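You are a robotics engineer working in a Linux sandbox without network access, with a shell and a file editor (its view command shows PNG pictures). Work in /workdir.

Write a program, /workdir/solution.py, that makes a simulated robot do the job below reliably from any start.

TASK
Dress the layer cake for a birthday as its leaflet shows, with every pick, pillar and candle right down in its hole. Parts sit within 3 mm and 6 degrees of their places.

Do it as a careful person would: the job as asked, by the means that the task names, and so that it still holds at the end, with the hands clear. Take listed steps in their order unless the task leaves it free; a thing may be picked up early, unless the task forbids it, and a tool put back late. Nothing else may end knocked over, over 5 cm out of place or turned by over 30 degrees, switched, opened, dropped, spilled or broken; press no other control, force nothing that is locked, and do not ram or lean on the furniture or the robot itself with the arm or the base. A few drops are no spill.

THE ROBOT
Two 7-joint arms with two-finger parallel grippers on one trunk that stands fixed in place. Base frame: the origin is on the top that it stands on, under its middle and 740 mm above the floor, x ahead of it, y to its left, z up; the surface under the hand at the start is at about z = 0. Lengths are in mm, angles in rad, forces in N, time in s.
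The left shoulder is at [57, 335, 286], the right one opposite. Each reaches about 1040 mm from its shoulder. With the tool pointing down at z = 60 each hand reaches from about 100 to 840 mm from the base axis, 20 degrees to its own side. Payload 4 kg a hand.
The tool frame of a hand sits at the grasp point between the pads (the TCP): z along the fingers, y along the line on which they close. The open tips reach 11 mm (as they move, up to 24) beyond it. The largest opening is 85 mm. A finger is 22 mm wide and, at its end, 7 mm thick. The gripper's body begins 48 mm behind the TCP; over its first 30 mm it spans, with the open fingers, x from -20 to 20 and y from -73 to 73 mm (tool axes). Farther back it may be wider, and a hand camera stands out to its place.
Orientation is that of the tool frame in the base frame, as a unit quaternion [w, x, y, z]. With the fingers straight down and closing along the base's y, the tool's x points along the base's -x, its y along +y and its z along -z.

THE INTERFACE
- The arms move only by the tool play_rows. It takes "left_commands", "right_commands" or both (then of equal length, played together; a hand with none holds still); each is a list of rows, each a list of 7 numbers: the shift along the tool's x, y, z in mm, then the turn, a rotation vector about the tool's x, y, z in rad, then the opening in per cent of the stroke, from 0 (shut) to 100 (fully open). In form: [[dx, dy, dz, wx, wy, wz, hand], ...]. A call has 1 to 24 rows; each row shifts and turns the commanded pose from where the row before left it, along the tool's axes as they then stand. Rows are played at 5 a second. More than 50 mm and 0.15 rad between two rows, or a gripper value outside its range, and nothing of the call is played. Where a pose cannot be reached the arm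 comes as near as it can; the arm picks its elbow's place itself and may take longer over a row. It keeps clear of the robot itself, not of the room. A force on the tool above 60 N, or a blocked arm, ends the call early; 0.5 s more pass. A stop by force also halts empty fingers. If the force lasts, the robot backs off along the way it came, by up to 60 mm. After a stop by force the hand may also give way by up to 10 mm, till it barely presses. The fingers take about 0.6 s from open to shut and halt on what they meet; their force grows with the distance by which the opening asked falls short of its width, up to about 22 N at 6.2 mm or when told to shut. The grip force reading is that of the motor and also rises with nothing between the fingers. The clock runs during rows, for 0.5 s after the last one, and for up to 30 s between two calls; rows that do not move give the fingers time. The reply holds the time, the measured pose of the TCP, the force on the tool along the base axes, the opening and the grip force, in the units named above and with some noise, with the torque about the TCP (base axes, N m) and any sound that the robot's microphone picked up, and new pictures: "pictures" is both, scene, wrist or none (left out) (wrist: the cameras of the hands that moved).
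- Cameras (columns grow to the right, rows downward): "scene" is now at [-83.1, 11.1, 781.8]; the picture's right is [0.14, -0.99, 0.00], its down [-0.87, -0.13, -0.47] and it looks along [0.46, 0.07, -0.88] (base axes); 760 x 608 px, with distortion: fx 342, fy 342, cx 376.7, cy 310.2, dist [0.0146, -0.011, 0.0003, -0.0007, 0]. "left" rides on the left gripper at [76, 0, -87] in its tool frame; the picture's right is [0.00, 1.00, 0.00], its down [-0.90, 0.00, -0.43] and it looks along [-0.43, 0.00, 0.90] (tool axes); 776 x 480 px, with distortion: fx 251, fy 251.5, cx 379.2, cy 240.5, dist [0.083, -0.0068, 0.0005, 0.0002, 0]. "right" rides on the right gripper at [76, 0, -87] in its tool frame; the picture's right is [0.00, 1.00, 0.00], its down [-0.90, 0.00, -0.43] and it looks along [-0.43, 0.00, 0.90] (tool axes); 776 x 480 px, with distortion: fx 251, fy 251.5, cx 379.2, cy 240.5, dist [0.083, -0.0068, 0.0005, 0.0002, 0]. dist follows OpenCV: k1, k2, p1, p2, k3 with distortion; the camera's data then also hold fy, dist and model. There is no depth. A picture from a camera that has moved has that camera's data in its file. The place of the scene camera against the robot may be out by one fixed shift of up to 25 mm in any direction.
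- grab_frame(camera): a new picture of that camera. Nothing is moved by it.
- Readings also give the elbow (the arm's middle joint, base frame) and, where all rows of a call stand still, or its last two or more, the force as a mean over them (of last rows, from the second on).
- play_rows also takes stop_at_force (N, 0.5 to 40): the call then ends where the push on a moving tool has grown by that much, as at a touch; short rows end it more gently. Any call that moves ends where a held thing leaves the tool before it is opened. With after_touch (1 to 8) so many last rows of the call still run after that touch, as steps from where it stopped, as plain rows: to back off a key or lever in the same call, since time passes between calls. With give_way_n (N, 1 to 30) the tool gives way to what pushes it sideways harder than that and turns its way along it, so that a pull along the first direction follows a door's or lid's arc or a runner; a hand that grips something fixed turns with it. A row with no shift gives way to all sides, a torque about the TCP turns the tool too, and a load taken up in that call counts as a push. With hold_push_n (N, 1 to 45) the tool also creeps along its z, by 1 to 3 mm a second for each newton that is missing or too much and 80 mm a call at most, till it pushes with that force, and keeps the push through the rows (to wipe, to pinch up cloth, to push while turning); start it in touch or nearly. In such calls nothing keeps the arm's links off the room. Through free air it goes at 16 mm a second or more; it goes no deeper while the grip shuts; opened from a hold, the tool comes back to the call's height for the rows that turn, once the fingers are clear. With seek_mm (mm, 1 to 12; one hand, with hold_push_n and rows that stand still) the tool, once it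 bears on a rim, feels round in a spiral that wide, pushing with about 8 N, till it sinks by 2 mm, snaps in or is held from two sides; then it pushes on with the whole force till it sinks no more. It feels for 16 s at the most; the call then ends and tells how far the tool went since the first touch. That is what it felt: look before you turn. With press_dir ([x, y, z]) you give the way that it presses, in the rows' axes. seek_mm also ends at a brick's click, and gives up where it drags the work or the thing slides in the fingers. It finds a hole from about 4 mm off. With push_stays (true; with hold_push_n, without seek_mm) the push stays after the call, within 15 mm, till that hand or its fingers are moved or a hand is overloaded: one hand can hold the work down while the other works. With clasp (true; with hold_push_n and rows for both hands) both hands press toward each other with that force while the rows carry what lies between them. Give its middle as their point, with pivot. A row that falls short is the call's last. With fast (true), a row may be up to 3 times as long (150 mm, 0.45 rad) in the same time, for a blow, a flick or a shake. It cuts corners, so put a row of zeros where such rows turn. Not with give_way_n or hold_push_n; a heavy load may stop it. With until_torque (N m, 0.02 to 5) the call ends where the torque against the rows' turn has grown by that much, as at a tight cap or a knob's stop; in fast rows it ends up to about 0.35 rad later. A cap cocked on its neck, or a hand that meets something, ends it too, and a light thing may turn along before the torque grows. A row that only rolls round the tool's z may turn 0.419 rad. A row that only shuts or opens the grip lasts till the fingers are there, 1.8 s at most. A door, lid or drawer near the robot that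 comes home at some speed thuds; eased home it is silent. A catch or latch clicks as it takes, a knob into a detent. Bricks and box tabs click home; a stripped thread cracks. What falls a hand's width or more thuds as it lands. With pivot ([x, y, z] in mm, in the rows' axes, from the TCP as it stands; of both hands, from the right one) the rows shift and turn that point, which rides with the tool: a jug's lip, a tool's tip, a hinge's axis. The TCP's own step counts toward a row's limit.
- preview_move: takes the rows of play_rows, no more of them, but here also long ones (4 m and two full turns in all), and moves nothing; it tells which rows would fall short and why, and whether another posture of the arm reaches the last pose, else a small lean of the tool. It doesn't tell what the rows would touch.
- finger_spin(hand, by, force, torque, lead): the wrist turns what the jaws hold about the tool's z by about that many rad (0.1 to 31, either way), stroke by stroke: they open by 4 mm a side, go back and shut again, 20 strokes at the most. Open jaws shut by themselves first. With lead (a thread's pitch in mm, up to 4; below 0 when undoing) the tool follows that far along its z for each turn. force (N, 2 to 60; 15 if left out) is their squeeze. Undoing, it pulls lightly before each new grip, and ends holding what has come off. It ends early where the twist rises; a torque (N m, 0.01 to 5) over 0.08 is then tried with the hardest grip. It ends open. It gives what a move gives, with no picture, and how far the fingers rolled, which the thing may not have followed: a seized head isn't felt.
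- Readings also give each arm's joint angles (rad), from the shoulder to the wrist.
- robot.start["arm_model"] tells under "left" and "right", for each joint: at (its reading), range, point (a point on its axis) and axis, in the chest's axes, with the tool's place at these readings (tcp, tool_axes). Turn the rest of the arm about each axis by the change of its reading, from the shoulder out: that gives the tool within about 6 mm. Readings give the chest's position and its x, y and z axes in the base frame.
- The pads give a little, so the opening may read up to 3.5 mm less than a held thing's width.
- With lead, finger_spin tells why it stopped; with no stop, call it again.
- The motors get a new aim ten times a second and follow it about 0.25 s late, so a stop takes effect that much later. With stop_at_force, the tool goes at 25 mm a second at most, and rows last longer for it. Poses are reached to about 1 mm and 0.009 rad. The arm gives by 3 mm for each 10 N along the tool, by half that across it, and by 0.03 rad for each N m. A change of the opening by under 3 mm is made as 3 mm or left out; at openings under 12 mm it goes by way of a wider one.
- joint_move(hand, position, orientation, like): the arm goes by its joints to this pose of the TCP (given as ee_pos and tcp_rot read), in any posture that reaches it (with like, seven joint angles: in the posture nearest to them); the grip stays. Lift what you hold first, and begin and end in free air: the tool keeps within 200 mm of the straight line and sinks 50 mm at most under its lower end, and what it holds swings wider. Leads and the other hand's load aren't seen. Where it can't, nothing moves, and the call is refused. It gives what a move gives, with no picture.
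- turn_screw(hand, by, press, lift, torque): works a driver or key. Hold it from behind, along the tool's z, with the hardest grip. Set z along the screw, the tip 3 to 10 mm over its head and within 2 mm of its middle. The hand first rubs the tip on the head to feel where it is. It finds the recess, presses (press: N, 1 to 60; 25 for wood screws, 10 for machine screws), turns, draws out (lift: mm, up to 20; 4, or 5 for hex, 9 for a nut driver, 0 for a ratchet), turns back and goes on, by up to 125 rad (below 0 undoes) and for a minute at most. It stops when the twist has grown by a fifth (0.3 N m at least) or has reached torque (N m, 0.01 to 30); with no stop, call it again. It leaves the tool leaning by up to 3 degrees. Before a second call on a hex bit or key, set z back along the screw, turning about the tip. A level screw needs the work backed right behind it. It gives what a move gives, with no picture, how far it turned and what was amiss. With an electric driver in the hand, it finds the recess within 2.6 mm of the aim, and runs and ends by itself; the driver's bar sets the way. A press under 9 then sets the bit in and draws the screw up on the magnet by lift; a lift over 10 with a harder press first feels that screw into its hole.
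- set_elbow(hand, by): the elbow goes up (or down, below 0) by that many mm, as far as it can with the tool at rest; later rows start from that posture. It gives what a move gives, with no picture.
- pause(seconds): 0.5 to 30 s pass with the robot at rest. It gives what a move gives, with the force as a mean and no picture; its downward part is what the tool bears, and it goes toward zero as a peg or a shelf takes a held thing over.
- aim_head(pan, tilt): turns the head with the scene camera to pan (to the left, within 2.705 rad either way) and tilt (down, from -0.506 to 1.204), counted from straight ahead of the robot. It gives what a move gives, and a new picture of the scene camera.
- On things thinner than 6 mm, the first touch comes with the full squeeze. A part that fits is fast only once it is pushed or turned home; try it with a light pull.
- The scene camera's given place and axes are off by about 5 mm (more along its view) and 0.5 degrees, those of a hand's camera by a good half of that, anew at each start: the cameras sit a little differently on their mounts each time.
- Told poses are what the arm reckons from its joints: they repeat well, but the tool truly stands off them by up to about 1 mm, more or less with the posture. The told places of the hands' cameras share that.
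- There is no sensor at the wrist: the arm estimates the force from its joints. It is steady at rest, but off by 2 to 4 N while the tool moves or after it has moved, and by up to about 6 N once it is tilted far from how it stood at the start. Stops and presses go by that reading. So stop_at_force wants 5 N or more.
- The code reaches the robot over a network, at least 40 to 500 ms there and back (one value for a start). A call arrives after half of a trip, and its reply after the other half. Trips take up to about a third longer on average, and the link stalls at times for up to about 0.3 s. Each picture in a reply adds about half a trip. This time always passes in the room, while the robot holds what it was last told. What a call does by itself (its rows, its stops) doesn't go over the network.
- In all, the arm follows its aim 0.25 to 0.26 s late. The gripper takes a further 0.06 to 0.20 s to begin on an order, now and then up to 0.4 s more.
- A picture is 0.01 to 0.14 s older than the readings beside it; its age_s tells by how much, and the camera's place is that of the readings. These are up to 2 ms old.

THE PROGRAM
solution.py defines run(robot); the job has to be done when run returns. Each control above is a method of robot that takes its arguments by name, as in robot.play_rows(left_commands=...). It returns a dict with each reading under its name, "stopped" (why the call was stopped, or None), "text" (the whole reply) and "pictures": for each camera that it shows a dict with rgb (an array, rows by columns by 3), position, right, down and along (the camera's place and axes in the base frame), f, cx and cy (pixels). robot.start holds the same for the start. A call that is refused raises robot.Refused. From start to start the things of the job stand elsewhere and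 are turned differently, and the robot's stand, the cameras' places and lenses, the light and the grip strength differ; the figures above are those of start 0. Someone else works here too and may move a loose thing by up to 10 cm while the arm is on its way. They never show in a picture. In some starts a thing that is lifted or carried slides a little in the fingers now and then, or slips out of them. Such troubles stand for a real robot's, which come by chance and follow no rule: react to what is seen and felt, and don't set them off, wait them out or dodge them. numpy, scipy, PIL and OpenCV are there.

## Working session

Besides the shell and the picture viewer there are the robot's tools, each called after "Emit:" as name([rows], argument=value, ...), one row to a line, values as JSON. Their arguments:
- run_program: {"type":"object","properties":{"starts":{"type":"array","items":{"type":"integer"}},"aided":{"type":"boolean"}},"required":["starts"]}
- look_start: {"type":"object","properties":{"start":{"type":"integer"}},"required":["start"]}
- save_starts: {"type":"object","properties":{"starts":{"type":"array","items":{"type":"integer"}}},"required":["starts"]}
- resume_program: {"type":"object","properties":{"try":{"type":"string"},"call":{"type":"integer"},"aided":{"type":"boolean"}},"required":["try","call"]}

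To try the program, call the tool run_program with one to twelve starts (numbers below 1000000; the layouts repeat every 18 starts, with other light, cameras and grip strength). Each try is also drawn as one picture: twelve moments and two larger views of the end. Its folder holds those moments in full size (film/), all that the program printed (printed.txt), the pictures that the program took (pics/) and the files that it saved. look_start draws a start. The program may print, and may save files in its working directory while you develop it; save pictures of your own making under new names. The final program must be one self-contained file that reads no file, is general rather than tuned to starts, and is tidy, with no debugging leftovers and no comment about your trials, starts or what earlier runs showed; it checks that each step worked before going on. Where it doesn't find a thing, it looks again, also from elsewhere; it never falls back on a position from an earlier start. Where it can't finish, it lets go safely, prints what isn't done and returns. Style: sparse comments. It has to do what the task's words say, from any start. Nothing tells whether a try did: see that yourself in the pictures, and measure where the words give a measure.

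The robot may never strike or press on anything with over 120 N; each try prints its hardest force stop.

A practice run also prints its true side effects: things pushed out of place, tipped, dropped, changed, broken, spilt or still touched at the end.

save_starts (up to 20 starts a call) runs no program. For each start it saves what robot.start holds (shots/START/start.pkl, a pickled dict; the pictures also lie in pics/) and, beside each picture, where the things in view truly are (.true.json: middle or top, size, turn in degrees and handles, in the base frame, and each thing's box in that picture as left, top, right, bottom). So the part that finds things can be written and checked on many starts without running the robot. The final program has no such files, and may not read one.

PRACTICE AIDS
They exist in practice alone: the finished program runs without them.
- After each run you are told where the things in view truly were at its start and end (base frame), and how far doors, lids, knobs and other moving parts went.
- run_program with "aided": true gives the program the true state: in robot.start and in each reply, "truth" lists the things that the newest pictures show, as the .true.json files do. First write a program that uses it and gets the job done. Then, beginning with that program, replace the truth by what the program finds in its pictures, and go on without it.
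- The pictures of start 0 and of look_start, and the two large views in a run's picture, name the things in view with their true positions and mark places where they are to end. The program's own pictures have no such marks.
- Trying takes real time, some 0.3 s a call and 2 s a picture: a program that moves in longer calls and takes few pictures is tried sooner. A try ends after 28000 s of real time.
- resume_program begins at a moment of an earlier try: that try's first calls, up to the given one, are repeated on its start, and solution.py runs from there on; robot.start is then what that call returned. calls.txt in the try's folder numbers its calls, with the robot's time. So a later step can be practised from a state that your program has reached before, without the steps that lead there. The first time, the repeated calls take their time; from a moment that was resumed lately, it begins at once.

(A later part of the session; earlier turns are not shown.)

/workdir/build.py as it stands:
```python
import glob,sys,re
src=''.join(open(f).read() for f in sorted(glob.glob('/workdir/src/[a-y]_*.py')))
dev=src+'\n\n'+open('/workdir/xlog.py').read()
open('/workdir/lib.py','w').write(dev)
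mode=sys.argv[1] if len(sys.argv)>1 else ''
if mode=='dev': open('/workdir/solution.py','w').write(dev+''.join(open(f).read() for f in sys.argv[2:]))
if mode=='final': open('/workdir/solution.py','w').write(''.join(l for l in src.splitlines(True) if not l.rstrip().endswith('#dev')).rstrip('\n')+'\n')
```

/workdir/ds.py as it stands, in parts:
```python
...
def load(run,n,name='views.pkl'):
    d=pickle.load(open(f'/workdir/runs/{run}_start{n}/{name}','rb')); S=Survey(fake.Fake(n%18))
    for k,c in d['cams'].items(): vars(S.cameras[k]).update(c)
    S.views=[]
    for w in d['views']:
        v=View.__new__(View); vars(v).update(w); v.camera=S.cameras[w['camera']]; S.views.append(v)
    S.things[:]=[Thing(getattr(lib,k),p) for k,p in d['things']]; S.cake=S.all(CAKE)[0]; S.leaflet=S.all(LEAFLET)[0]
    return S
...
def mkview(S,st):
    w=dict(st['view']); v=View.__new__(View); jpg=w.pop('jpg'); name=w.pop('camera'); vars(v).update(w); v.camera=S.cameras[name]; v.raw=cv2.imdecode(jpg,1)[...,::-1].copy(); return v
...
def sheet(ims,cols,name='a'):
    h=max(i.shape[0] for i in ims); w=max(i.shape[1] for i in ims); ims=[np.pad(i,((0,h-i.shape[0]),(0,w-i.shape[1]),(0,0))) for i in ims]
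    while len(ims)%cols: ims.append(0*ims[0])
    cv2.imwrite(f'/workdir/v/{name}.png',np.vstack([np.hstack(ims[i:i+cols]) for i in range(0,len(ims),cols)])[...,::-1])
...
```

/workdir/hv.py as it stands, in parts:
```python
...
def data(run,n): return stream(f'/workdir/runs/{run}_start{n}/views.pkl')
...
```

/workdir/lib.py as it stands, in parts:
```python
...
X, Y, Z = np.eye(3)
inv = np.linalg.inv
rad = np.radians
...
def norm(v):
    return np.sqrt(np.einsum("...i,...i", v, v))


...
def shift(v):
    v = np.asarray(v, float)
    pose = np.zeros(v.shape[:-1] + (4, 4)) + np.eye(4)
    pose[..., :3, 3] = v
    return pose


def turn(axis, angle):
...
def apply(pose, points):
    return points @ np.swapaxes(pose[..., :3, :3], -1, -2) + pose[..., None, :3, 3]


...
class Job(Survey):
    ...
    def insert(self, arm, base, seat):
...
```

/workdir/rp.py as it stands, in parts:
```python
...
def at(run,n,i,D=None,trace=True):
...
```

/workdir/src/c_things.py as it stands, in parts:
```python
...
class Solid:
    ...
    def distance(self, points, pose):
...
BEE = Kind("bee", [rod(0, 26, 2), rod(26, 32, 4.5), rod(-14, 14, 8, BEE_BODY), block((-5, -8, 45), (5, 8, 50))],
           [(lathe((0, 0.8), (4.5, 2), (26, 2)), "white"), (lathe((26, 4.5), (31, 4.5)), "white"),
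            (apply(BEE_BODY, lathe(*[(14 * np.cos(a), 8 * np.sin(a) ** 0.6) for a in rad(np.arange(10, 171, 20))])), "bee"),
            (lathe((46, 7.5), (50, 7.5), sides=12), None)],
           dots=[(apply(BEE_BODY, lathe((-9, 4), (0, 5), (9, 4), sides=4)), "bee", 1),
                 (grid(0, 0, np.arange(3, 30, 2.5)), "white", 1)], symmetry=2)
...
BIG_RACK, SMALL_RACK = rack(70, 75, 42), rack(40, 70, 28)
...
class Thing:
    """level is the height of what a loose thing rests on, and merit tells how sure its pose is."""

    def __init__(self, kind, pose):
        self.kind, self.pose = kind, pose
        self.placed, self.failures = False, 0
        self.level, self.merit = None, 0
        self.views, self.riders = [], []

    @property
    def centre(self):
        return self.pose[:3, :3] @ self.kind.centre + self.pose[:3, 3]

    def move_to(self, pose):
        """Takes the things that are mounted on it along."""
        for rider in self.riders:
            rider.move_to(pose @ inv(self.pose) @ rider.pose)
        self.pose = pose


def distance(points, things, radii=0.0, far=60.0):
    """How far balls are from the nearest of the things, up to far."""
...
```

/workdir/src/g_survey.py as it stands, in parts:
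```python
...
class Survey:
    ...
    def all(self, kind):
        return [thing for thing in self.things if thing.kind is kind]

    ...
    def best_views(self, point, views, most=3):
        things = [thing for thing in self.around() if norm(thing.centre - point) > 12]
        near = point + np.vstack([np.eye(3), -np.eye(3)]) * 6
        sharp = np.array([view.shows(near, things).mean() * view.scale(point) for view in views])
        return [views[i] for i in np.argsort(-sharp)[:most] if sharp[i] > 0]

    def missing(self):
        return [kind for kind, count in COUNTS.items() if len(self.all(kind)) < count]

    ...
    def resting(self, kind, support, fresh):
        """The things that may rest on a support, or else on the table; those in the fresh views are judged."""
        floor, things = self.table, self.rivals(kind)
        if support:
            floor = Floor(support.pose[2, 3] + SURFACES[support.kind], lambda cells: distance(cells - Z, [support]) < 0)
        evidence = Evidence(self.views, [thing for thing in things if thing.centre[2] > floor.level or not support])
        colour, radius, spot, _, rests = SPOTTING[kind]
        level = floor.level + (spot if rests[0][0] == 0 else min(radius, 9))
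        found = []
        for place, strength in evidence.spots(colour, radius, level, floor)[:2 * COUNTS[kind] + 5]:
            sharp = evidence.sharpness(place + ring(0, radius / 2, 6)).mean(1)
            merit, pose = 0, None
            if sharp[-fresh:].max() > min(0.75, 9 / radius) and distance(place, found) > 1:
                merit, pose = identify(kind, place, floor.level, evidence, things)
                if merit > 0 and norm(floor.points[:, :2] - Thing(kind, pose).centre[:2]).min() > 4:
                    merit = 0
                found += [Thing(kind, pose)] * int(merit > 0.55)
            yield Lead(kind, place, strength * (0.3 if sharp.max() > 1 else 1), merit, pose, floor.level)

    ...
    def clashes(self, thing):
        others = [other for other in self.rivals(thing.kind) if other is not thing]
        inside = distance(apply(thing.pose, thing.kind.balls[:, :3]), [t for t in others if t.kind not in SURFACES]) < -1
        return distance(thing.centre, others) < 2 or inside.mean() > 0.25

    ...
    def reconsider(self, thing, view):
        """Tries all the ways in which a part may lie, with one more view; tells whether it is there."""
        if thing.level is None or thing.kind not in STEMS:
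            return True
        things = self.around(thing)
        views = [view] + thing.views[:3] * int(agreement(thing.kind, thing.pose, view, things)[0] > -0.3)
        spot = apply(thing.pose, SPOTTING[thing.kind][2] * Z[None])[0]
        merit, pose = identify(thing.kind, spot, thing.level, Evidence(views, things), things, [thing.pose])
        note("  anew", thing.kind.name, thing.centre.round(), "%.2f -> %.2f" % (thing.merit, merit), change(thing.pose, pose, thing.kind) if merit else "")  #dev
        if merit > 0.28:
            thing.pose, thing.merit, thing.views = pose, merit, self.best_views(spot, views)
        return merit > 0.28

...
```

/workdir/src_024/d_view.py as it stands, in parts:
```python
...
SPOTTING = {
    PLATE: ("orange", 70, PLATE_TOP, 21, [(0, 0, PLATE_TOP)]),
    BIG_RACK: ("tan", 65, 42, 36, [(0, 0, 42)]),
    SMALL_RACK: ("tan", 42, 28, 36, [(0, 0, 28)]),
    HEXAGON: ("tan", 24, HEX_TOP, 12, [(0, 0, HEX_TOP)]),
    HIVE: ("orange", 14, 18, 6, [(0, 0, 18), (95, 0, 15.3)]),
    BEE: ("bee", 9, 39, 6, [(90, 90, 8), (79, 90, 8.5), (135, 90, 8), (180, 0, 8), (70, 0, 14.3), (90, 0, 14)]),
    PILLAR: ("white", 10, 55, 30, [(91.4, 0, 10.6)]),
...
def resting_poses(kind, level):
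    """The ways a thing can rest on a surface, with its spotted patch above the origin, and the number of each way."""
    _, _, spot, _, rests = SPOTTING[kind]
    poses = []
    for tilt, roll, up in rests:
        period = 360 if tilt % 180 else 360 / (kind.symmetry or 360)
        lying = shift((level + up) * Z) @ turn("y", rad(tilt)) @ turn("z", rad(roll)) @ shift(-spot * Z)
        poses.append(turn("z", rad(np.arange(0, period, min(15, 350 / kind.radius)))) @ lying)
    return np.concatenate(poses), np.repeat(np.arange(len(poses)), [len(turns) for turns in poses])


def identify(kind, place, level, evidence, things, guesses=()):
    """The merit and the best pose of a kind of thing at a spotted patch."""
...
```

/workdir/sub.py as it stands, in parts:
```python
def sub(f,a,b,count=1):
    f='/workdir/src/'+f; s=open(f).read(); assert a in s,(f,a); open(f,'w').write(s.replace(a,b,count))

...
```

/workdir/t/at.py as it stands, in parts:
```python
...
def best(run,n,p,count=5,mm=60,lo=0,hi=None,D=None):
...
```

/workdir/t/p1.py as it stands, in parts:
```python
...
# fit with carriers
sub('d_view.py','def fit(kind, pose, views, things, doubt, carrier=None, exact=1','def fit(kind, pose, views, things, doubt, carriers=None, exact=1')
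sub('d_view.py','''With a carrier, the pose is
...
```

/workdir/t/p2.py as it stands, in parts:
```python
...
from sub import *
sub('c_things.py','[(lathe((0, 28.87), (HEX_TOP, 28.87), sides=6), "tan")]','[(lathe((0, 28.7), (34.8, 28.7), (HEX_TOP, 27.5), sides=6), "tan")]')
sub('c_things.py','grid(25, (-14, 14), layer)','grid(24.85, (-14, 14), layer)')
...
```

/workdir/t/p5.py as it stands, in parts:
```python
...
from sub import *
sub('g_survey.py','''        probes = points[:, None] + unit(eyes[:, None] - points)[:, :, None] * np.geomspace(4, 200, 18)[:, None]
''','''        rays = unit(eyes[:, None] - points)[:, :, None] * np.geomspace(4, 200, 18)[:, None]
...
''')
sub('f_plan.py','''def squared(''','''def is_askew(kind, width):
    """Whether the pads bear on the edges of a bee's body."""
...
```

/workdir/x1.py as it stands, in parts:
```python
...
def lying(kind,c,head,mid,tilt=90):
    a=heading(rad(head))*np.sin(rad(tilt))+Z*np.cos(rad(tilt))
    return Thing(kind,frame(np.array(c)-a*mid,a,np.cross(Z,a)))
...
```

```bash
cd /workdir && cat src/e_arm.py; cat rp.py; cat t/q6.py
```

```text
# ---------------------------------------------------------------- moving an arm

TRAVEL_HEIGHT = 110.0
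BERTH = 50.0
TOUCH_FORCE = 3.0
WIGGLE = 1.7


class Arm:
    def __init__(self, robot, name, things):
        self.robot, self.name, self.things = robot, name, things
        self.side = 1 if name == "left" else -1
        self.other = None
        self.opening = 20.0
        self.held = self.grip = self.use = None
        self.tries = 0
        self.random = np.random.default_rng(1)
        self.read(robot.start)
        self.aim = self.pose

    def read(self, reply):
        self.pose = shift(reply[self.name + "_ee_pos"])
        self.pose[:3, :3] = Rotation.from_quat(np.roll(reply[self.name + "_tcp_rot"], -1)).as_matrix()
        self.q = np.array(reply[self.name + "_joint angles"], float)
        self.width = reply[self.name + "_gripper_width"]
        self.force = np.array(reply[self.name + "_ft_force"], float)
        if self.held:
            self.held.pose = self.pose @ self.grip

    def call(self, control, **arguments):
        try:
            reply = getattr(self.robot, control)(**arguments)
        except self.robot.Refused as refusal:
            raise NoWay(f"{control} was refused: {refusal}") from refusal
        self.read(reply)
        self.other.read(reply)
        if reply["stopped"]:
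            self.aim = self.pose
        return reply

    def hold(self, thing, use):
        self.held, self.use, self.tries = thing, use, 0
        self.grip = squared(thing.kind, inv(self.pose) @ thing.pose, self.width)

    def rows(self, poses):
        """The rows through the poses. They count from the last aim, unless the arm is far off that."""
        error = untwist(inv(self.aim) @ self.pose)
        if norm(error[:3]) > 3 or norm(error[3:]) > 0.02:
            self.aim = self.pose
        steps = untwist(inv(np.concatenate([self.aim[None], poses[:-1]])) @ poses)
        self.aim = poses[-1]
        return np.c_[steps, np.full(len(steps), 100 * self.opening / STROKE)].tolist()

    def play(self, poses, **options):
        """Plays a row to each pose; returns why that was stopped, if it was.

        A light hold is at times told as lost; the move then goes on."""
        for _ in range(len(poses) // 24 + 8):
            stopped = self.call("play_rows", **{self.name + "_commands": self.rows(poses[:24])}, **options)["stopped"]
            if not stopped:
                poses = poses[24:]
            elif "left the tool" in stopped and all(arm.width > 2 for arm in (self, self.other) if arm.held):
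                first = norm(untwist(inv(self.pose) @ poses[:24]) * [1, 1, 1, 300, 300, 300]).argmin()
                poses = np.concatenate([line(self.pose, poses[first]), poses[first + 1:]])
                continue
            if stopped or not len(poses):
                break
        return stopped

    def follow(self, poses, **options):
        stopped = self.play(poses, **options)
        if stopped or norm(self.pose[:3, 3] - poses[-1, :3, 3]) > 8:
            raise Trouble(f"the {self.name} arm did not get there: {stopped}")

    def move(self, goal, step=40.0, **options):
        self.follow(line(self.pose, goal, step), **options)

    def above(self, pose, least=0):
        """The nearest pose straight above that is in free air."""
        poses = shift(np.arange(least, 260, 10)[:, None] * Z) @ pose
        hand, things = self.hand(poses), [thing for thing in self.obstacles() if thing.kind is not TRUNK]
        gaps = np.minimum(room(hand, things), height(hand) - TRAVEL_HEIGHT + 20)
        return poses[np.argmax(gaps.clip(max=22) - 0.03 * np.arange(len(poses)))]

    def rise(self):
        """Goes straight up into free air, or as far as the joints allow."""
        poses = line(self.pose, self.above(self.pose), 20)
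        in_reach = slack(track(self.q, self.side, poses)) > min(0.1, slack(self.q) - 0.05)
        poses = poses[np.logical_and.accumulate(in_reach)]
        if len(poses) and poses[-1, 2, 3] > self.pose[2, 3] + 1:
            self.follow(poses)

    def settle(self, goal, level, within, steps=7):
        """Corrects the aim till the hand truly stands at some level over a goal; returns the aim for the goal."""
        tip = (self.grip[:3, 3] if self.held else finger_reach(self.opening) * Z)[None]
        for _ in range(steps):
            miss = (apply(goal, tip) - apply(self.pose, tip))[0] + level * Z
            if norm(miss * [1, 1, 0.5]) < within:
                break
            self.follow((shift(0.6 * miss) @ self.aim)[None])
        note("   settle", _, miss.round(2))  #dev
        return shift(-level * Z) @ self.aim

    def lower(self, goal, depth, wiggle):
        """Steps down into a hole, most finely at its rim and its end; returns the height at which the hand is borne.

        With wiggle, each step just under the rim is a small circle."""
        rim = np.arange(depth + 4.2, max(depth - 5, 2), -0.8)
        forces = []
        for level in np.r_[rim, np.arange(rim[-1] - 2, 2.5, -2), np.arange(2, -0.5, -0.8)]:
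            circle = ring(level, WIGGLE, 8)[:8 * (wiggle and rim[-1] <= level < depth)]
            stopped = self.play(shift(np.vstack([circle, level * Z])) @ goal)
            limit = TOUCH_FORCE + 1.5 * (2 < level < rim[-1])
            if stopped or len(forces) > 1 and self.force[2] > np.median(forces[:5]) + limit:
                note("   felt %.1f" % level, np.round(forces, 1), self.force, untwist(inv(self.aim) @ self.pose)[:3], stopped)  #dev
                break
            forces.append(self.force[2])
        else: note("   free", np.round(forces, 1), self.force, untwist(inv(self.aim) @ self.pose)[:3])  #dev
        return level

    def stay(self):
        return [0.0] * 6 + [100 * self.opening / STROKE]

    def set_opening(self, width):
        self.opening = float(np.clip(width, 0, STROKE))
        self.call("play_rows", **{self.name + "_commands": [self.stay()] * 2})

    def hand(self, poses):
        """Balls for the hand and for what it holds."""
        balls = hand_balls(round(self.width if self.held else self.opening))
        if self.held:
            balls = np.vstack([balls, place_balls(self.grip, self.held.kind.balls)])
        return place_balls(poses, balls)

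    def bulk(self, q):
        return np.concatenate([self.hand(links(q, self.side)[-1]), limb_balls(q, self.side)], -2)

    def obstacles(self, *but):
        return [t for t in self.things if t not in (self.held, self.other.held) + but]

    def limb_room(self, q):
        """The clearance of the links, also that of the hand from its own upper arm."""
        limbs, hand = limb_balls(q, self.side), self.hand(links(q, self.side)[-1])[..., PAD_BALLS::3, None, :]
        own = norm(hand[..., :3] - limbs[..., None, 8:, :3]) - hand[..., 3] - limbs[..., None, 8:, 3]
        return np.minimum.reduce([room(limbs[..., :11, :], self.obstacles()), height(limbs) - 100, own.min((-1, -2))])

    def free_room(self, q, shared=True):
        """The clearance of the whole arm on its travels; shared counts the other arm in."""
        hand = self.hand(links(q, self.side)[-1])
        gap = np.minimum.reduce([self.limb_room(q), room(hand, self.obstacles()), height(hand) - TRAVEL_HEIGHT + 20])
        return np.minimum(gap, ball_gap(self.bulk(q), self.other.bulk(self.other.q)) - 10) if shared else gap

    def can_follow(self, q, poses, shared=False):
        """Whether the joints and links allow the straight ways through the poses."""
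        if len(poses) < 2:
            return np.ones(q.shape[:-1], bool)
        path = track(q, self.side, polyline(poses))
        gap = self.limb_room(path)
        if shared:
            gap = np.minimum(gap, ball_gap(self.bulk(path)[..., ::2, :], limb_balls(self.other.q, -self.side)) - 10)
        return (slack(path).min(0) > 0.17) & (gap.min(0) > 5)

    def awkwardness(self, poses):
        q = postures(poses, self.side)
        return (strain(q, self.side) + 0.35 * np.abs(q - self.q).max(-1)).min(-1)

    def posture_for(self, poses, shared=False):
        """The best posture at the first of the poses from which the others can be followed."""
        q = postures(poses[0], self.side)
        q = pull(q[slack(q) > 0.17], self.side, poses[0])
        if len(q):
            q = q[self.free_room(q, shared) > 8]
        if len(q):
            q = q[self.can_follow(q, poses, shared)]
        return q[np.argmin(strain(q, self.side) + 0.3 * norm(q - self.q))] if len(q) else None

    def fill(self, way):
        """For each leg of a route, the postures along it, a row apart."""
        legs = []
        for start, end in zip(way, way[1:]):
            tools = links(np.linspace(start, end, 30), self.side)[-1]
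            steps = untwist(inv(tools[:-1]) @ tools[1:])
            length = np.cumsum(np.r_[0, np.maximum(norm(steps[:, :3]) / 44, norm(steps[:, 3:]) / 0.13) + 1e-6])
            marks = np.linspace(0, length[-1], int(length[-1]) + 2)[1:]
            legs.append(start + np.interp(marks, length, np.linspace(0, 1, 30))[:, None] * (end - start))
        return legs

    def gives_berth(self, ends, path):
        """Whether a path keeps off all things, and well off the cake and the leaflet, but near its ends."""
        tools = links(np.vstack([ends, path]), self.side)[-1]
        hand, away = self.hand(tools), norm(tools[:, None, :3, 3] - tools[:2, :3, 3])
        shunned = [thing for thing in self.obstacles() if thing.placed or thing.kind is LEAFLET]
        return all((gaps > (gaps[:2] - 3 + 0.3 * away).min(1).clip(max=most)).all()
                   for gaps, most in ((room(hand, shunned), BERTH), (room(hand, self.obstacles()), 20)))

    def route(self, poses, shared):
        """The legs of a way through free air along which the joints can run evenly."""
        goal = self.posture_for(poses, shared)
        if goal is not None:
            ends = np.array([self.q, goal])
            margin = min(20, self.free_room(ends, shared).min() - 3)
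            tools = links(ends, self.side)[-1]
            vias = [ends[:0]]
            for away in (70 * Z, 150 * Z, 230 * Z, -100 * tools[:, :3, 2], 70 * Z - 100 * tools[:, :3, 2]):
                clear = track(ends, self.side, shift(np.linspace(0, 1, 4)[1:, None, None] * away) @ tools)[-1]
                vias += [clear[:1], clear[1:], clear]
            random = ends.mean(0) + self.random.normal(size=(300, 7)) * np.linspace(0.15, 0.8, 300)[:, None]
            for i, via in enumerate(random[slack(random) > 0.17][:150]):
                vias.append(np.array([clear[0], via, clear[1]]) if i % 2 else via[None])
            for via in vias:
                if not len(via) or slack(via).min() > 0.17 and self.free_room(via, shared).min() > margin:
                    legs = self.fill([self.q, *via, goal])
                    path = np.vstack(legs)
                    if all(self.gives_berth(ends, part) and self.free_room(part, shared).min() > margin
                           for part in (path[::-5], path)):
                        return legs
        raise NoWay(f"the {self.name} arm finds no way")

    def rows_serve(self, start, path, poses):
        """Whether rows, in which the elbow goes its own way, do as well as the postures of a path."""
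        if not len(path):
            return True
        real = track(start, self.side, links(path, self.side)[-1])
        return (slack(real).min() > min(0.17, slack(start) - 0.02)
                and self.free_room(real).min() > min(12, self.free_room(np.array([start, path[-1]])).min() - 6)
                and strain(real[-1], self.side) < strain(path[-1], self.side) + 0.6
                and self.can_follow(real[-1], poses, True))

    def travel(self, poses, shared=False):
        """Goes through free air to the first of the poses, ready to follow the others.

        The other arm makes way, unless shared says that it has to stay."""
        if not shared:
            path = np.vstack([self.q, *self.route(poses, False)])
            ahead = track(path[-1], self.side, polyline(poses)) if len(poses) > 1 else path[:0]
            self.other.make_way(self.bulk(np.vstack([path, ahead]))[:, PAD_BALLS:].reshape(-1, 4))
        legs = self.route(poses, True)
        path = np.vstack(legs)
        tools = np.concatenate([links(path[:-1], self.side)[-1], poses[:1]])
        if not self.rows_serve(self.q, path, poses):
            apart = np.flatnonzero(ball_gap(self.hand(tools), self.other.hand(self.other.pose)) > 55)
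            if not len(apart) or not self.rows_serve(path[apart[-1]], path[apart[-1] + 1:], poses):
                raise NoWay(f"the {self.name} arm has no room to swing")
            if apart[0]:
                self.follow(tools[:apart[0] + 1])
            for i in np.cumsum([len(leg) for leg in legs]) - 1:
                if apart[0] < i < apart[-1]:
                    self.swing(path[i])
            self.swing(path[apart[-1]])
            tools = tools[min(apart[-1] + 1, len(tools) - 1):]
        self.follow(tools)

    def try_travel(self, poses, shared=False):
        try:
            self.travel(poses, shared)
        except NoWay:
            return False
        return True

    def swing(self, q):
        tool = links(q, self.side)[-1]
        quaternion = np.roll(Rotation.from_matrix(tool[:3, :3]).as_quat(), 1)
        stopped = self.call("joint_move", hand=self.name, position=tool[:3, 3].tolist(),
                            orientation=quaternion.tolist(), like=q.tolist())["stopped"]
        if stopped:
            raise Trouble(f"the {self.name} arm was stopped: {stopped}")
        self.aim = tool

    def make_way(self, swept):
        """Gets as far out of some balls as it can."""
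        swept = swept[np.unique(np.round(swept / 25), axis=0, return_index=True)[1]]
        now = ball_gap(self.bulk(self.q), swept)
        if now > 45:
            return
        bearing, far, z, roll = combos(rad(np.arange(-20, 130, 20)) * self.side, (340, 440), (230, 340, 450), rad([0, 90, -90]))
        places = (shoulder(self.side) + heading(bearing) * far[:, None]) * [1, 1, 0] + Z * z[:, None]
        poses = frame(places, -Z, self.pose[:3, 0] + 1e-3 * X) @ turn("z", roll)
        q = postures(poses, self.side)
        cost = strain(q, self.side) + np.abs(q - self.q).max(-1)
        gaps = ball_gap(self.bulk(q[np.arange(len(q)), cost.argmin(1)])[:, ::2], swept)
        cost = cost.min(1) + np.maximum(90 - gaps, 0) / 15 + 50 * (gaps < now + 10)
        any(self.try_travel(poses[i:i + 1], True) for i in np.argsort(cost)[:40] if cost[i] < 50)


"""replay planning from a recorded state: J=at(run,n,i)"""
import lib,fake,sys
from hv import *
def at(run,n,i,D=None,trace=True):
    D=D or data(run,n); F=fake.Fake(n%18); J=state(D,i,n,Job(F))
    for a in J.arms: F.q[a.name]=a.q.copy(); F.w[a.name]=a.width; a.aim=a.pose; a.opening=0 if a.held else a.width
    c=J.all(NEXT_PLACE)[0].pose; fixed=[J.things[0],J.leaflet]
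    J.table=Floor(0,lambda p:(distance(p+12*Z,fixed)>-6)&(norm(p)<850)&(distance(p,[Thing(WORK_PLACE,c)])<0))
    rep=F.rep; w0={a.name:a.width for a in J.arms}
    def rep2():
        o=rep()
        for a in J.arms:
            if a.held: o[a.name+'_gripper_width']=w0[a.name]
        return o
    F.rep=rep2
    for t in J.things:
        if t.kind in COUNTS and not t.placed and not (t.kind in RACK_SEATS and t.pose[2,2]>0.9): t.level=0
        t.merit=.8
    J.D=D
    return J
_ot=Arm.travel
def trace():
    def tr(s,poses,shared=False):
        try: _ot(s,poses,shared); print('  travel ok',s.name,poses[0][:3,3].round(),shared)
        except NoWay as e:
            g=s.posture_for(poses,shared); g2=s.posture_for(poses,True)
            ends=np.array([s.q]+([g] if g is not None else []))
            print('  FAIL',s.name,'from',s.pose[:3,3].round(),s.pose[:3,2],'to',poses[0][:3,3].round(),poses[0][:3,2],shared,str(e)[-12:],'post',g is not None,g2 is not None,'room',s.free_room(ends,False),s.free_room(ends,True),'other',s.other.pose[:3,3].round(),sys._getframe(2).f_code.co_name,'slack',slack(s.q).round(2)); raise
    Arm.travel=tr
import sys,time; sys.path.insert(0,'/workdir')
from rp import *
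D=data('024',12)
def prep(i,views):
    J=at('024',12,i,D)
    J.views=[mkview(J,D[k]) for k in range(3,16)]
    J.things[:]=[t for t in J.things if t.kind is not NEXT_PLACE and not(t.kind is PILLAR and t.centre[0]<0) and t.kind is not HOLDER]
    keep=J.things[:]; J.things[:]=keep[:4]
    J.table=J.find_table(J.views); J.things+=keep[4:]
    J.views=[mkview(J,D[k]) for k in views]
    J.find(False,len(views))
    return J
if __name__=='__main__':
    J=prep(125,[124])
    for t in J.things[4:]: print(t.kind.name,t.centre,np.degrees(yaw_of(t.pose)).round(),t.placed)
    for th in J.things:
        if th.kind in (BEE,PILLAR) and norm(th.centre-[370,210,8])<50:
            t0=time.time()
            seat=J.cake.pose@STEPS[0 if th.kind is BEE else 1][2][0]
            pl=list(itertools.islice(pick_plans(J.arms,th,seat),400))
            print(th.kind.name,'plans',len(pl),[(a.name,w,u,p[:3,2].round(2)) for a,p,w,u in pl[:3]],time.time()-t0)
            pu=list(itertools.islice(push_plans(J.arms,th,J.table),20))
            print(' pushes',len(pu),[(a.name,w[2][:3,2].round(2),(w[3]-w[2])[:3,3].round()) for a,w in pu[:3]],time.time()-t0)
```

```bash
cd /workdir && cat hv.py; cat ds.py | head -80; cat t/at.py; cat xlog.py | head -120
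```

```text
"""held views: python hv.py RUN N i j k ... -> crops around the held thing (or place) in those records"""
import sys
from ds import *
def state(D,i,n,S=None):
    st=D[i]; S=S or Job(fake.Fake(n%18))
    for k,c in st['cams'].items(): vars(S.cameras[k]).update(c)
    S.things[:]=[]
    for k,p,pl in st['things']: S.things.append(Thing(getattr(lib,k),p.copy())); S.things[-1].placed=pl
    if S.all(CAKE): S.cake=S.all(CAKE)[0]; S.leaflet=S.all(LEAFLET)[0]
    for a,d in zip(S.arms,st['arms']):
        a.pose,a.q,a.width,a.grip=d['pose'],d['q'],d['width'],d['grip']; a.held=S.things[d['held']] if d['held'] is not None else None
    return S
def crop(D,i,n,near=None,mm=55,size=300,draw=True):
    S=state(D,i,n); v=mkview(S,D[i])
    th=min(S.things[4:],key=lambda t:norm(t.centre-near)) if near is not None else next(a.held for a in S.arms if a.held)
    c=th.centre if near is None else np.array(near,float); u=v.project(c).round(); half=int(mm*v.scale(c)); k=size/(2*half)
    im=cv2.resize(cv2.getRectSubPix(v.raw,(2*half,2*half),tuple(map(float,u-.5))),(size,size),interpolation=cv2.INTER_CUBIC)
    if draw:
        p,_,_=outline(th.kind,th.pose,v,S.around(th))
        for a in (v.project(apply(th.pose,p))-u+half+.5)*k-.5: cv2.circle(im,tuple((a*16).round().astype(int).tolist()),10,(255,0,0),-1,cv2.LINE_AA,4)
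    cv2.putText(im,'%d %s t%d'%(i,v.camera.name,D[i]['t']),(2,12),0,.45,(0,0,255),1); return im
def data(run,n): return stream(f'/workdir/runs/{run}_start{n}/views.pkl')
if __name__=='__main__':
    run,n=sys.argv[1],int(sys.argv[2]); D=data(run,n); ims=[]; near=None; mm=55
    for a in sys.argv[3:]:
        if a=='held': near=None
        elif a[0]=='w': mm=int(a[1:])
        elif ',' in a: near=np.array(eval(a),float)
        else:
            for i in (range(int(a.split('-')[0]),int(a.split('-')[1])+1) if '-' in a else [int(a)]): ims.append(crop(D,i,n,near,mm))
    sheet(ims,5)
from lib import *
import pickle,json
from geo import show
np.set_printoptions(precision=2,suppress=True,linewidth=200)
class Rb:
    def __init__(s,o): s.start=o
def start_views(n):
    o=pickle.load(open(f'/workdir/shots/{n}/start.pkl','rb')); arms=[Arm(Rb(o),k,[]) for k in('left','right')]
    return [View(Camera(k),o['pictures'][k],arms) for k in('scene','left','right')]
def truth(n): return json.load(open(f'/workdir/shots/{n}/pics/000_scene.true.json'))['things']
def overlay(v,kind,pose,things=(),k=3,half=None,img=None,label=''):
    c=apply(pose,kind.centre[None])[0]; u=v.project(c).round(); half=half or int(kind.radius*v.scale(c)*1.05+8)
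    k=k if img is None else img/(2*half)
    im=cv2.resize(cv2.getRectSubPix(v.raw,(2*half,2*half),tuple(map(float,u-.5))),None,fx=k,fy=k,interpolation=cv2.INTER_CUBIC)
    p,n,col=outline(kind,pose,v,things)
    for a in (v.project(apply(pose,p))-u+half+.5)*k-.5: cv2.circle(im,tuple((a*16).round().astype(int).tolist()),10,(255,0,0),-1,cv2.LINE_AA,4)
    cv2.putText(im,label,(2,11),0,.4,(0,0,255),1); return im
import lib,fake
def load(run,n,name='views.pkl'):
    d=pickle.load(open(f'/workdir/runs/{run}_start{n}/{name}','rb')); S=Survey(fake.Fake(n%18))
    for k,c in d['cams'].items(): vars(S.cameras[k]).update(c)
    S.views=[]
    for w in d['views']:
        v=View.__new__(View); vars(v).update(w); v.camera=S.cameras[w['camera']]; S.views.append(v)
    S.things[:]=[Thing(getattr(lib,k),p) for k,p in d['things']]; S.cake=S.all(CAKE)[0]; S.leaflet=S.all(LEAFLET)[0]
    return S
def report(S,n):
    out=[]
    for t in truth(n%18)[1:]:
        c=[x for x in S.things if x.kind.name.split()[-1]==t['name'].split()[-1] and x.kind is not CAKE]
        if not c: out.append(t['name']+' MISSING'); continue
        x=min(c,key=lambda x:norm(x.centre-t['centre'])); e=norm(x.centre-t['centre']); tl=np.degrees(np.arccos(x.pose[2,2].clip(-1,1)))
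        if e>3.5 or abs(tl-t['tilt'])>8: out.append(f"{t['name']} {t['centre']} off {e:.0f} tilt {tl:.0f}/{t['tilt']}")
    return out
def mosaic(S,views=None,z=8,step=1.5,box=(-200,720,-620,680),marks=True):
    views=views or S.views
    xs=np.arange(box[1],box[0],-step); ys=np.arange(box[3],box[2],-step)
    P=stack(*np.meshgrid(xs,ys,indexing='ij'),z)
    E=Evidence(views,[t for t in S.things if t.kind in (TRUNK,CAKE,LEAFLET)]); best=np.zeros(P.shape[:2]); im=np.zeros(P.shape,np.uint8)
    for v,f in zip(views,E.free):
        e=Evidence([],[]); e.views=[v]; e.free=[f]; s=e.sharpness(P)[0]; m=s>best; best[m]=s[m]; im[m]=(lookup(v.raw,v.project(P[m]))*v.camera.gain).clip(0,255)
    if marks:
        for t in S.things:
            if t.kind in COUNTS:
                px=lambda p:(int((box[3]-p[1])/step),int((box[1]-p[0])/step))
                cv2.circle(im,px(t.centre),int(t.kind.radius/step),(255,0,0),1); cv2.putText(im,t.kind.name[:3],px(t.centre+[0,-t.kind.radius,0]),0,.4,(0,0,255),1)
    return im
import glob
def stream(path):
    out=[]
    with open(path,'rb') as f:
        while True:
            try: out.append(pickle.load(f))
            except Exception: return out
def mkview(S,st):
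    w=dict(st['view']); v=View.__new__(View); jpg=w.pop('jpg'); name=w.pop('camera'); vars(v).update(w); v.camera=S.cameras[name]; v.raw=cv2.imdecode(jpg,1)[...,::-1].copy(); return v
def load2(run,n,upto=None,fixed=False,first=0,cls=None):
    """state at record upto (inclusive), with views first..upto"""
    D=stream(f'/workdir/runs/{run}_start{n}/views.pkl'); D=D[:None if upto is None else upto+1]; st=D[-1]
    S=(cls or Survey)(fake.Fake(n%18))
    for k,c in st['cams'].items(): vars(S.cameras[k]).update(c)
    S.views=[mkview(S,d) for d in D[first:]]
    S.things[:]=[]
    for k,p,pl in st['things']:
        if not fixed or k in('TRUNK','HEAD','CAKE','LEAFLET'): S.things.append(Thing(getattr(lib,k),p)); S.things[-1].placed=pl
    if S.all(CAKE): S.cake=S.all(CAKE)[0]; S.leaflet=S.all(LEAFLET)[0]
    for a,d in zip(S.arms,st['arms']):
        a.pose,a.q,a.width,a.grip=d['pose'],d['q'],d['width'],d['grip']; a.held=S.things[d['held']] if d['held'] is not None and not fixed else None
    S.D=D
    return S
def sheet(ims,cols,name='a'):
    h=max(i.shape[0] for i in ims); w=max(i.shape[1] for i in ims); ims=[np.pad(i,((0,h-i.shape[0]),(0,w-i.shape[1]),(0,0))) for i in ims]
    while len(ims)%cols: ims.append(0*ims[0])
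    cv2.imwrite(f'/workdir/v/{name}.png',np.vstack([np.hstack(ims[i:i+cols]) for i in range(0,len(ims),cols)])[...,::-1])
def at(S,p,k=3,half=45,size=230):
    out=[]; p=np.array(p,float); th=min(S.things[4:],key=lambda t:norm(t.centre-p))
    sh=[v.shows(p+ring(0,6,6),[t for t in S.around() if t.kind not in STEMS]).mean()*v.scale(p) for v in S.views]
    for i in np.argsort(sh)[::-1][:k]:
        v=S.views[i]; out.append(overlay(v,th.kind,th.pose,S.around(th),half=int(half*v.scale(p)),img=size,label='%d %.2f %s'%(i,v.scale(p),th.kind.name))[:size,:size])
    return out
"""python t/at.py RUN N x,y,z [count] [mm] [first last] -> best views of a place"""
import sys; sys.path.insert(0,'/workdir')
from hv import *
def best(run,n,p,count=5,mm=60,lo=0,hi=None,D=None):
    D=D or data(run,n); p=np.array(p,float); sc=[]; S=state(D,0,n)
    for i in range(lo,hi or len(D)):
        w=D[i]['view']; told=w['told']; loc=(p-told[:3,3])@told[:3,:3]
        if loc[2]>30 and abs(loc[0]/loc[2])<1.2 and abs(loc[1]/loc[2])<.8: sc.append((w['focal'][0]/norm(loc),i,unit(told[:3,3]-p)))
    sc.sort(key=lambda x:-x[0]); got=[]
    for s,i,d in sc:
        if len(got)<count and all(norm(d-e)>.25 for _,e in got): got.append((i,d))
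    return [crop(D,i,n,p,mm,draw=False) for i,_ in sorted(got,key=lambda x:x[0])]
if __name__=='__main__':
    a=sys.argv; sheet(best(a[1],int(a[2]),eval(a[3]),*map(int,a[4:])),5)
import pickle,time,traceback,os
np.set_printoptions(precision=1,suppress=True,linewidth=200)
DEV=dict(job=None,truth=[],t=0,log=None,n=0,calls=0,quiet=False)
def note(*a):
    s=' '.join(str(x) for x in a)
    if DEV['log']: DEV['log'].write('%4d %3d %3d %s\n'%(DEV['t'],DEV['calls'],DEV['n'],s)); DEV['log'].flush()
    elif not DEV['quiet']: print(s)
def kname(kind): return next(k for k,v in globals().items() if v is kind)
def record(S,views,reply):
    if not DEV['log']: return
    for w in views:
        d={k:v for k,v in vars(w).items() if k not in('rgb','colours','camera','raw')}
        d.update(camera=w.camera.name,jpg=cv2.imencode('.jpg',w.raw[...,::-1],[cv2.IMWRITE_JPEG_QUALITY,97,cv2.IMWRITE_JPEG_SAMPLING_FACTOR,cv2.IMWRITE_JPEG_SAMPLING_FACTOR_444])[1])
        st=dict(view=d,cams={k:dict(vars(c)) for k,c in S.cameras.items()},things=[(kname(t.kind),t.pose.copy(),t.placed) for t in S.things],
                arms=[dict(pose=a.pose,q=a.q,width=a.width,grip=a.grip,held=S.things.index(a.held) if a.held in S.things else None) for a in S.arms],truth=reply.get('truth'),t=DEV['t'])
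        with open('views.pkl','ab') as f: pickle.dump(st,f)
        DEV['n']+=1
def change(a,b,kind):
    return 'd %s %s'%(apply(b,kind.centre[None])[0]-apply(a,kind.centre[None])[0],np.degrees(a[:3,:3]@untwist(inv(a)@b)[3:]))
def truth(th):
    c=th.centre; s='at %s yaw %.0f tilt %.0f'%(c,np.degrees(yaw_of(th.pose)),np.degrees(np.arccos(th.pose[2,2].clip(-1,1))))
    tr=[t for t in DEV['truth'] or [] if t['name'].split()[-1]==th.kind.name.split()[-1] and t['name']!='layer cake']
    if tr:
        t=min(tr,key=lambda t:norm(c-t['centre']))
        if norm(c-t['centre'])<40: s+=' TRUE %s yaw %s tilt %s'%(np.array(t['centre'])-c,t['yaw'],t['tilt'])
    return s
class Spy:
    def __init__(s,r): s.r=r; s.Refused=r.Refused; s.start=r.start
    def __getattr__(s,k):
        def f(**a):
            try: o=getattr(s.r,k)(**a)
            except s.Refused as e: note('REFUSED',k,e); raise
            DEV['calls']+=1; DEV['t']=o.get('time',DEV['t'])
            if o.get('truth'): DEV['truth']=o['truth']
            with open('calls.pkl','ab') as fh: pickle.dump(dict(n=DEV['calls'],k=k,a=a,o={x:o[x] for x in o if x not in('pictures','truth','text','arm_model')},aims=[x.aim for x in DEV['job'].arms]),fh)
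            if DEV['calls']>=DEV.get('limit',1e9): raise KeyboardInterrupt
            if o.get('stopped'):
                note('STOP',k,o['stopped'][:90])
                if 'blocked' in o['stopped'] or 'force' in o['stopped'] and 'asked' not in o['stopped']:
                    note('   at',{x:o[x] for x in o if x.endswith(('ee_pos','angles','ft_force'))},{x:a[x] for x in a if x in('position','like')})
                    DEV['job'].overview()
            for l in o.get('text','').splitlines():
                if l.lower().startswith(('sound','heard','microphone')) or 'thud' in l: note('SOUND',l[:150])
            return o
        return f
def watch(job):
    DEV.update(job=job,log=open('log.txt','w'))
    job.robot=Spy(job.robot)
    for a in job.arms: a.robot=job.robot
    record(job,job.views,job.robot.start)
def surveyed(job):
    note('SURVEYED missing',[k.name for k in job.missing()],'cpu',round(time.process_time()))
    for c in job.cameras.values(): note(c.name,untwist(c.mount)*[1,1,1,1e3,1e3,1e3])
    if os.path.exists('/workdir/ONLY_SURVEY'): raise Trouble('survey only')
    _insist=job.insist
    def insist(action,tries):
        try: return _insist(action,tries)
        except Trouble as e:
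            note('GAVE UP',e)
            if sum(t.placed for t in job.things)>7 or any(t.placed for t in job.all(PILLAR)) or all(t.placed for t in job.all(BEE)) and len(job.all(BEE))==6: raise
            DEV['gaveup']=DEV.get('gaveup',0)+1
            if DEV['gaveup']>2: raise
    if DEV['truth']: job.insist=insist
```

```bash
cd /workdir && python - <<'E'
import json,glob
for s in (13,15):
    f=sorted(glob.glob(f'shots/{s}/pics/*.true.json'))
    print(f)
    for g in f:
        d=json.load(open(g))
        if isinstance(d,dict): d=d.get('things',d)
        for t in d:
            n=t['name'] if isinstance(t,dict) else t
            if 'bee' in str(n) or 'rack' in str(n) or 'stand' in str(n): print(s,g[-18:],t)
E
```

```text
['shots/13/pics/000_left.true.json', 'shots/13/pics/000_right.true.json', 'shots/13/pics/000_scene.true.json']
13 000_left.true.json {'name': 'sugar bee', 'centre': [528.0, 321.0, 23.0], 'size': [28.0, 16.0, 47.0], 'yaw': -5.0, 'tilt': 180, 'foot_top_z': [0.0, 47.0], 'box': [514, 226, 536, 247]}
13 000_left.true.json {'name': 'sugar bee', 'centre': [423.0, 368.0, 8.0], 'size': [28.0, 16.0, 47.0], 'yaw': -160.0, 'tilt': 90, 'foot_top_z': [0.0, 16.0], 'box': [553, 152, 602, 176]}
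13 00_right.true.json {'name': 'sugar bee', 'centre': [528.0, 321.0, 23.0], 'size': [28.0, 16.0, 47.0], 'yaw': -5.0, 'tilt': 180, 'foot_top_z': [0.0, 47.0]}
13 00_right.true.json {'name': 'sugar bee', 'centre': [423.0, 368.0, 8.0], 'size': [28.0, 16.0, 47.0], 'yaw': -160.0, 'tilt': 90, 'foot_top_z': [0.0, 16.0]}
13 00_scene.true.json {'name': 'sugar bee', 'centre': [528.0, 321.0, 23.0], 'size': [28.0, 16.0, 47.0], 'yaw': -5.0, 'tilt': 180, 'foot_top_z': [0.0, 47.0], 'box': [188, 263, 199, 277]}
13 00_scene.true.json {'name': 'sugar bee', 'centre': [423.0, 368.0, 8.0], 'size': [28.0, 16.0, 47.0], 'yaw': -160.0, 'tilt': 90, 'foot_top_z': [0.0, 16.0], 'box': [163, 303, 186, 315]}
['shots/15/pics/000_left.true.json', 'shots/15/pics/000_right.true.json', 'shots/15/pics/000_scene.true.json']
15 000_left.true.json {'name': 'sugar bee', 'centre': [423.0, 302.0, 8.0], 'size': [28.0, 16.0, 47.0], 'yaw': 90.0, 'tilt': 90, 'foot_top_z': [0.0, 16.0], 'box': [300, 110, 322, 151]}
15 000_left.true.json {'name': 'sugar bee', 'centre': [464.0, 138.0, 8.0], 'size': [28.0, 16.0, 47.0], 'yaw': 171.0, 'tilt': 90, 'foot_top_z': [0.0, 16.0], 'box': [175, 151, 218, 173]}
15 00_right.true.json {'name': 'sugar bee', 'centre': [423.0, 302.0, 8.0], 'size': [28.0, 16.0, 47.0], 'yaw': 90.0, 'tilt': 90, 'foot_top_z': [0.0, 16.0], 'box': [653, 129, 684, 170]}
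15 00_right.true.json {'name': 'sugar bee', 'centre': [464.0, 138.0, 8.0], 'size': [28.0, 16.0, 47.0], 'yaw': 171.0, 'tilt': 90, 'foot_top_z': [0.0, 16.0], 'box': [517, 180, 554, 195]}
15 00_scene.true.json {'name': 'sugar bee', 'centre': [423.0, 302.0, 8.0], 'size': [28.0, 16.0, 47.0], 'yaw': 90.0, 'tilt': 90, 'foot_top_z': [0.0, 16.0], 'box': [328, 265, 337, 280]}
15 00_scene.true.json {'name': 'sugar bee', 'centre': [464.0, 138.0, 8.0], 'size': [28.0, 16.0, 47.0], 'yaw': 171.0, 'tilt': 90, 'foot_top_z': [0.0, 16.0]}
```

```bash
cd /workdir && cat > t/q7.py <<'E'
import sys; sys.path.insert(0,'/workdir')
from hv import *
sys.path.insert(0,'/workdir/t')
from at import best
ims=best('024',13,(250,293,38),5,50)+best('024',15,(149,404,38),5,50)
sheet(ims,5)
E
python build.py && python t/q7.py
```

```text
(no output)
```

View /workdir/v/a.png

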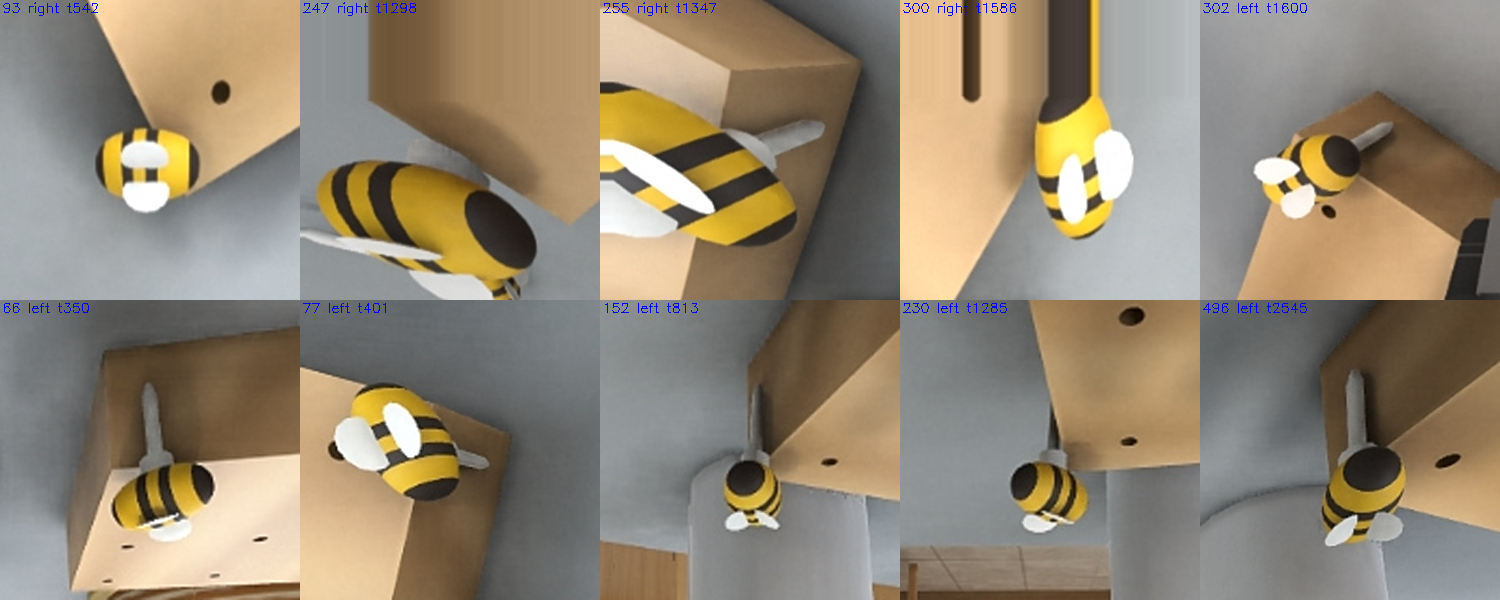

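```bash
cd /workdir && cat sub.py && python - <<'E'
from sub import *
sub('d_view.py','''(70, 0, 14.3), (90, 0, 14)]),''','''(70, 0, 14.3), (90, 0, 14), (0, 0, 12)]),''')
sub('d_view.py','''        poses.append(turn("z", rad(np.arange(0, period, min(15, 350 / kind.radius)))) @ lying)
''','''        if lying[2, 3] > -2:
            poses.append(turn("z", rad(np.arange(0, period, min(15, 350 / kind.radius)))) @ lying)
''')
sub('g_survey.py','''lambda cells: distance(cells - Z, [support]) < 0)''','''lambda cells: distance(cells - Z, [support]) < 12 * (kind is BEE))''')
sub('g_survey.py','''        return distance(thing.centre, others) < 2 or inside.mean() > 0.25''','''        return distance(np.array([thing.centre, thing.spot]), others).max() < 2 or inside.mean() > 0.25''')
sub('c_things.py','''    def move_to(self, pose):''','''    @property
    def spot(self):
        """The middle of the patch by which it is spotted."""
        return apply(self.pose, SPOTTING[self.kind][2] * Z[None])[0]

    def move_to(self, pose):''')
sub('g_survey.py','''        spot = apply(thing.pose, SPOTTING[thing.kind][2] * Z[None])[0]
        merit, pose = identify(thing.kind, spot, thing.level,''','''        merit, pose = identify(thing.kind, thing.spot, thing.level,''')
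sub('g_survey.py','''pose, merit, self.best_views(spot, views)''','''pose, merit, self.best_views(thing.spot, views)''')
sub('f_plan.py','''    spot = apply(thing.pose, SPOTTING[thing.kind][2] * Z[None])[0]
    tools = shift((spot - foot)''','''    tools = shift((thing.spot - foot)''')
E
python build.py
cat > t/q8.py <<'E'
import sys,time; sys.path.insert(0,'/workdir')
from rp import *
def test(n,i,views,p,D):
    J=at('024',n,i,D); J.views=[mkview(J,D[k]) for k in views]
    J.things[:]=[t for t in J.things if not(t.kind is BEE and not t.placed and len(J.all(BEE))==6)]
    print('---',n,i,views,[k.name for k in J.missing()])
    for sup in J.all(BIG_RACK)+J.all(SMALL_RACK):
        for l in J.resting(BEE,sup,len(views)):
            if norm(l.place[:2]-p[:2])<40:
                th=Thing(BEE,l.pose) if l.pose is not None else None
                print(sup.kind.bounds.half,'lead',l.place,round(l.strength,2),round(l.merit,2),th and (th.centre,th.pose[:3,2],J.clashes(th),(inv(sup.pose)@th.pose)[:3,3]))
    return J
if __name__=='__main__':
  for n,p,sets in((13,(250,293,38),[(93,[93]),(302,[302]),(302,[93,302]),(15,range(3,16))]),(15,(149,404,38),[(66,[66]),(77,[77]),(77,[66,77]),(496,[496]),(15,range(3,16))])):
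    D=data('024',n)
    for i,views in sets:
        test(n,max(i,40),list(views),np.array(p),D)
E
python t/q8.py
```

```text
def sub(f,a,b,count=1):
    f='/workdir/src/'+f; s=open(f).read(); assert a in s,(f,a); open(f,'w').write(s.replace(a,b,count))

def between(f,a,b,new):
    f='/workdir/src/'+f; s=open(f).read(); i=s.index(a); j=s.index(b,i); open(f,'w').write(s[:i]+new+s[j:])
--- 13 93 [93] ['bee']
[70. 75. 21.] lead [253.   294.    50.99] 0.1 0.28 (array([249.45, 294.4 ,  63.99]), array([-0.,  0., -1.]), np.False_, array([-54.19,  78.95,  89.02]))
--- 13 302 [302] ['bee']
[70. 75. 21.] lead [250.   294.    50.99] 0.2 0.3 (array([241.17, 284.82,  51.5 ]), array([0.59, 0.73, 0.34]), np.False_, array([-78.19,  51.8 ,  42.99]))
--- 13 302 [93, 302] ['bee']
[70. 75. 21.] lead [250.   294.    50.99] 0.14 0.16 (array([256.08, 290.61,  63.99]), array([ 0., -0., -1.]), np.False_, array([-48.37,  75.71,  89.02]))
--- 13 40 [3, 4, 5, 6, 7, 8, 9, 10, 11, 12, 13, 14, 15] ['bee']
[70. 75. 21.] lead [247.   288.    50.99] 0.34 0 None
--- 15 66 [66] ['bee']
[70. 75. 21.] lead [151.   402.    50.98] 0.72 0 None
--- 15 77 [77] ['bee']
[70. 75. 21.] lead [151.   405.    50.98] 0.14 0.12 (array([153.98, 398.01,  51.49]), array([-0.07,  0.94,  0.34]), np.False_, array([-56.22,  49.79,  43.  ]))
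--- 15 77 [66, 77] ['bee']
[70. 75. 21.] lead [151.   405.    50.98] 0.14 0.18 (array([150.84, 411.73,  63.98]), array([ 0.,  0., -1.]), np.False_, array([-55.96,  87.23,  89.06]))
--- 15 496 [496] ['bee']
--- 15 40 [3, 4, 5, 6, 7, 8, 9, 10, 11, 12, 13, 14, 15] ['bee']
[70. 75. 21.] lead [151.   402.    50.98] 0.68 0 None
```

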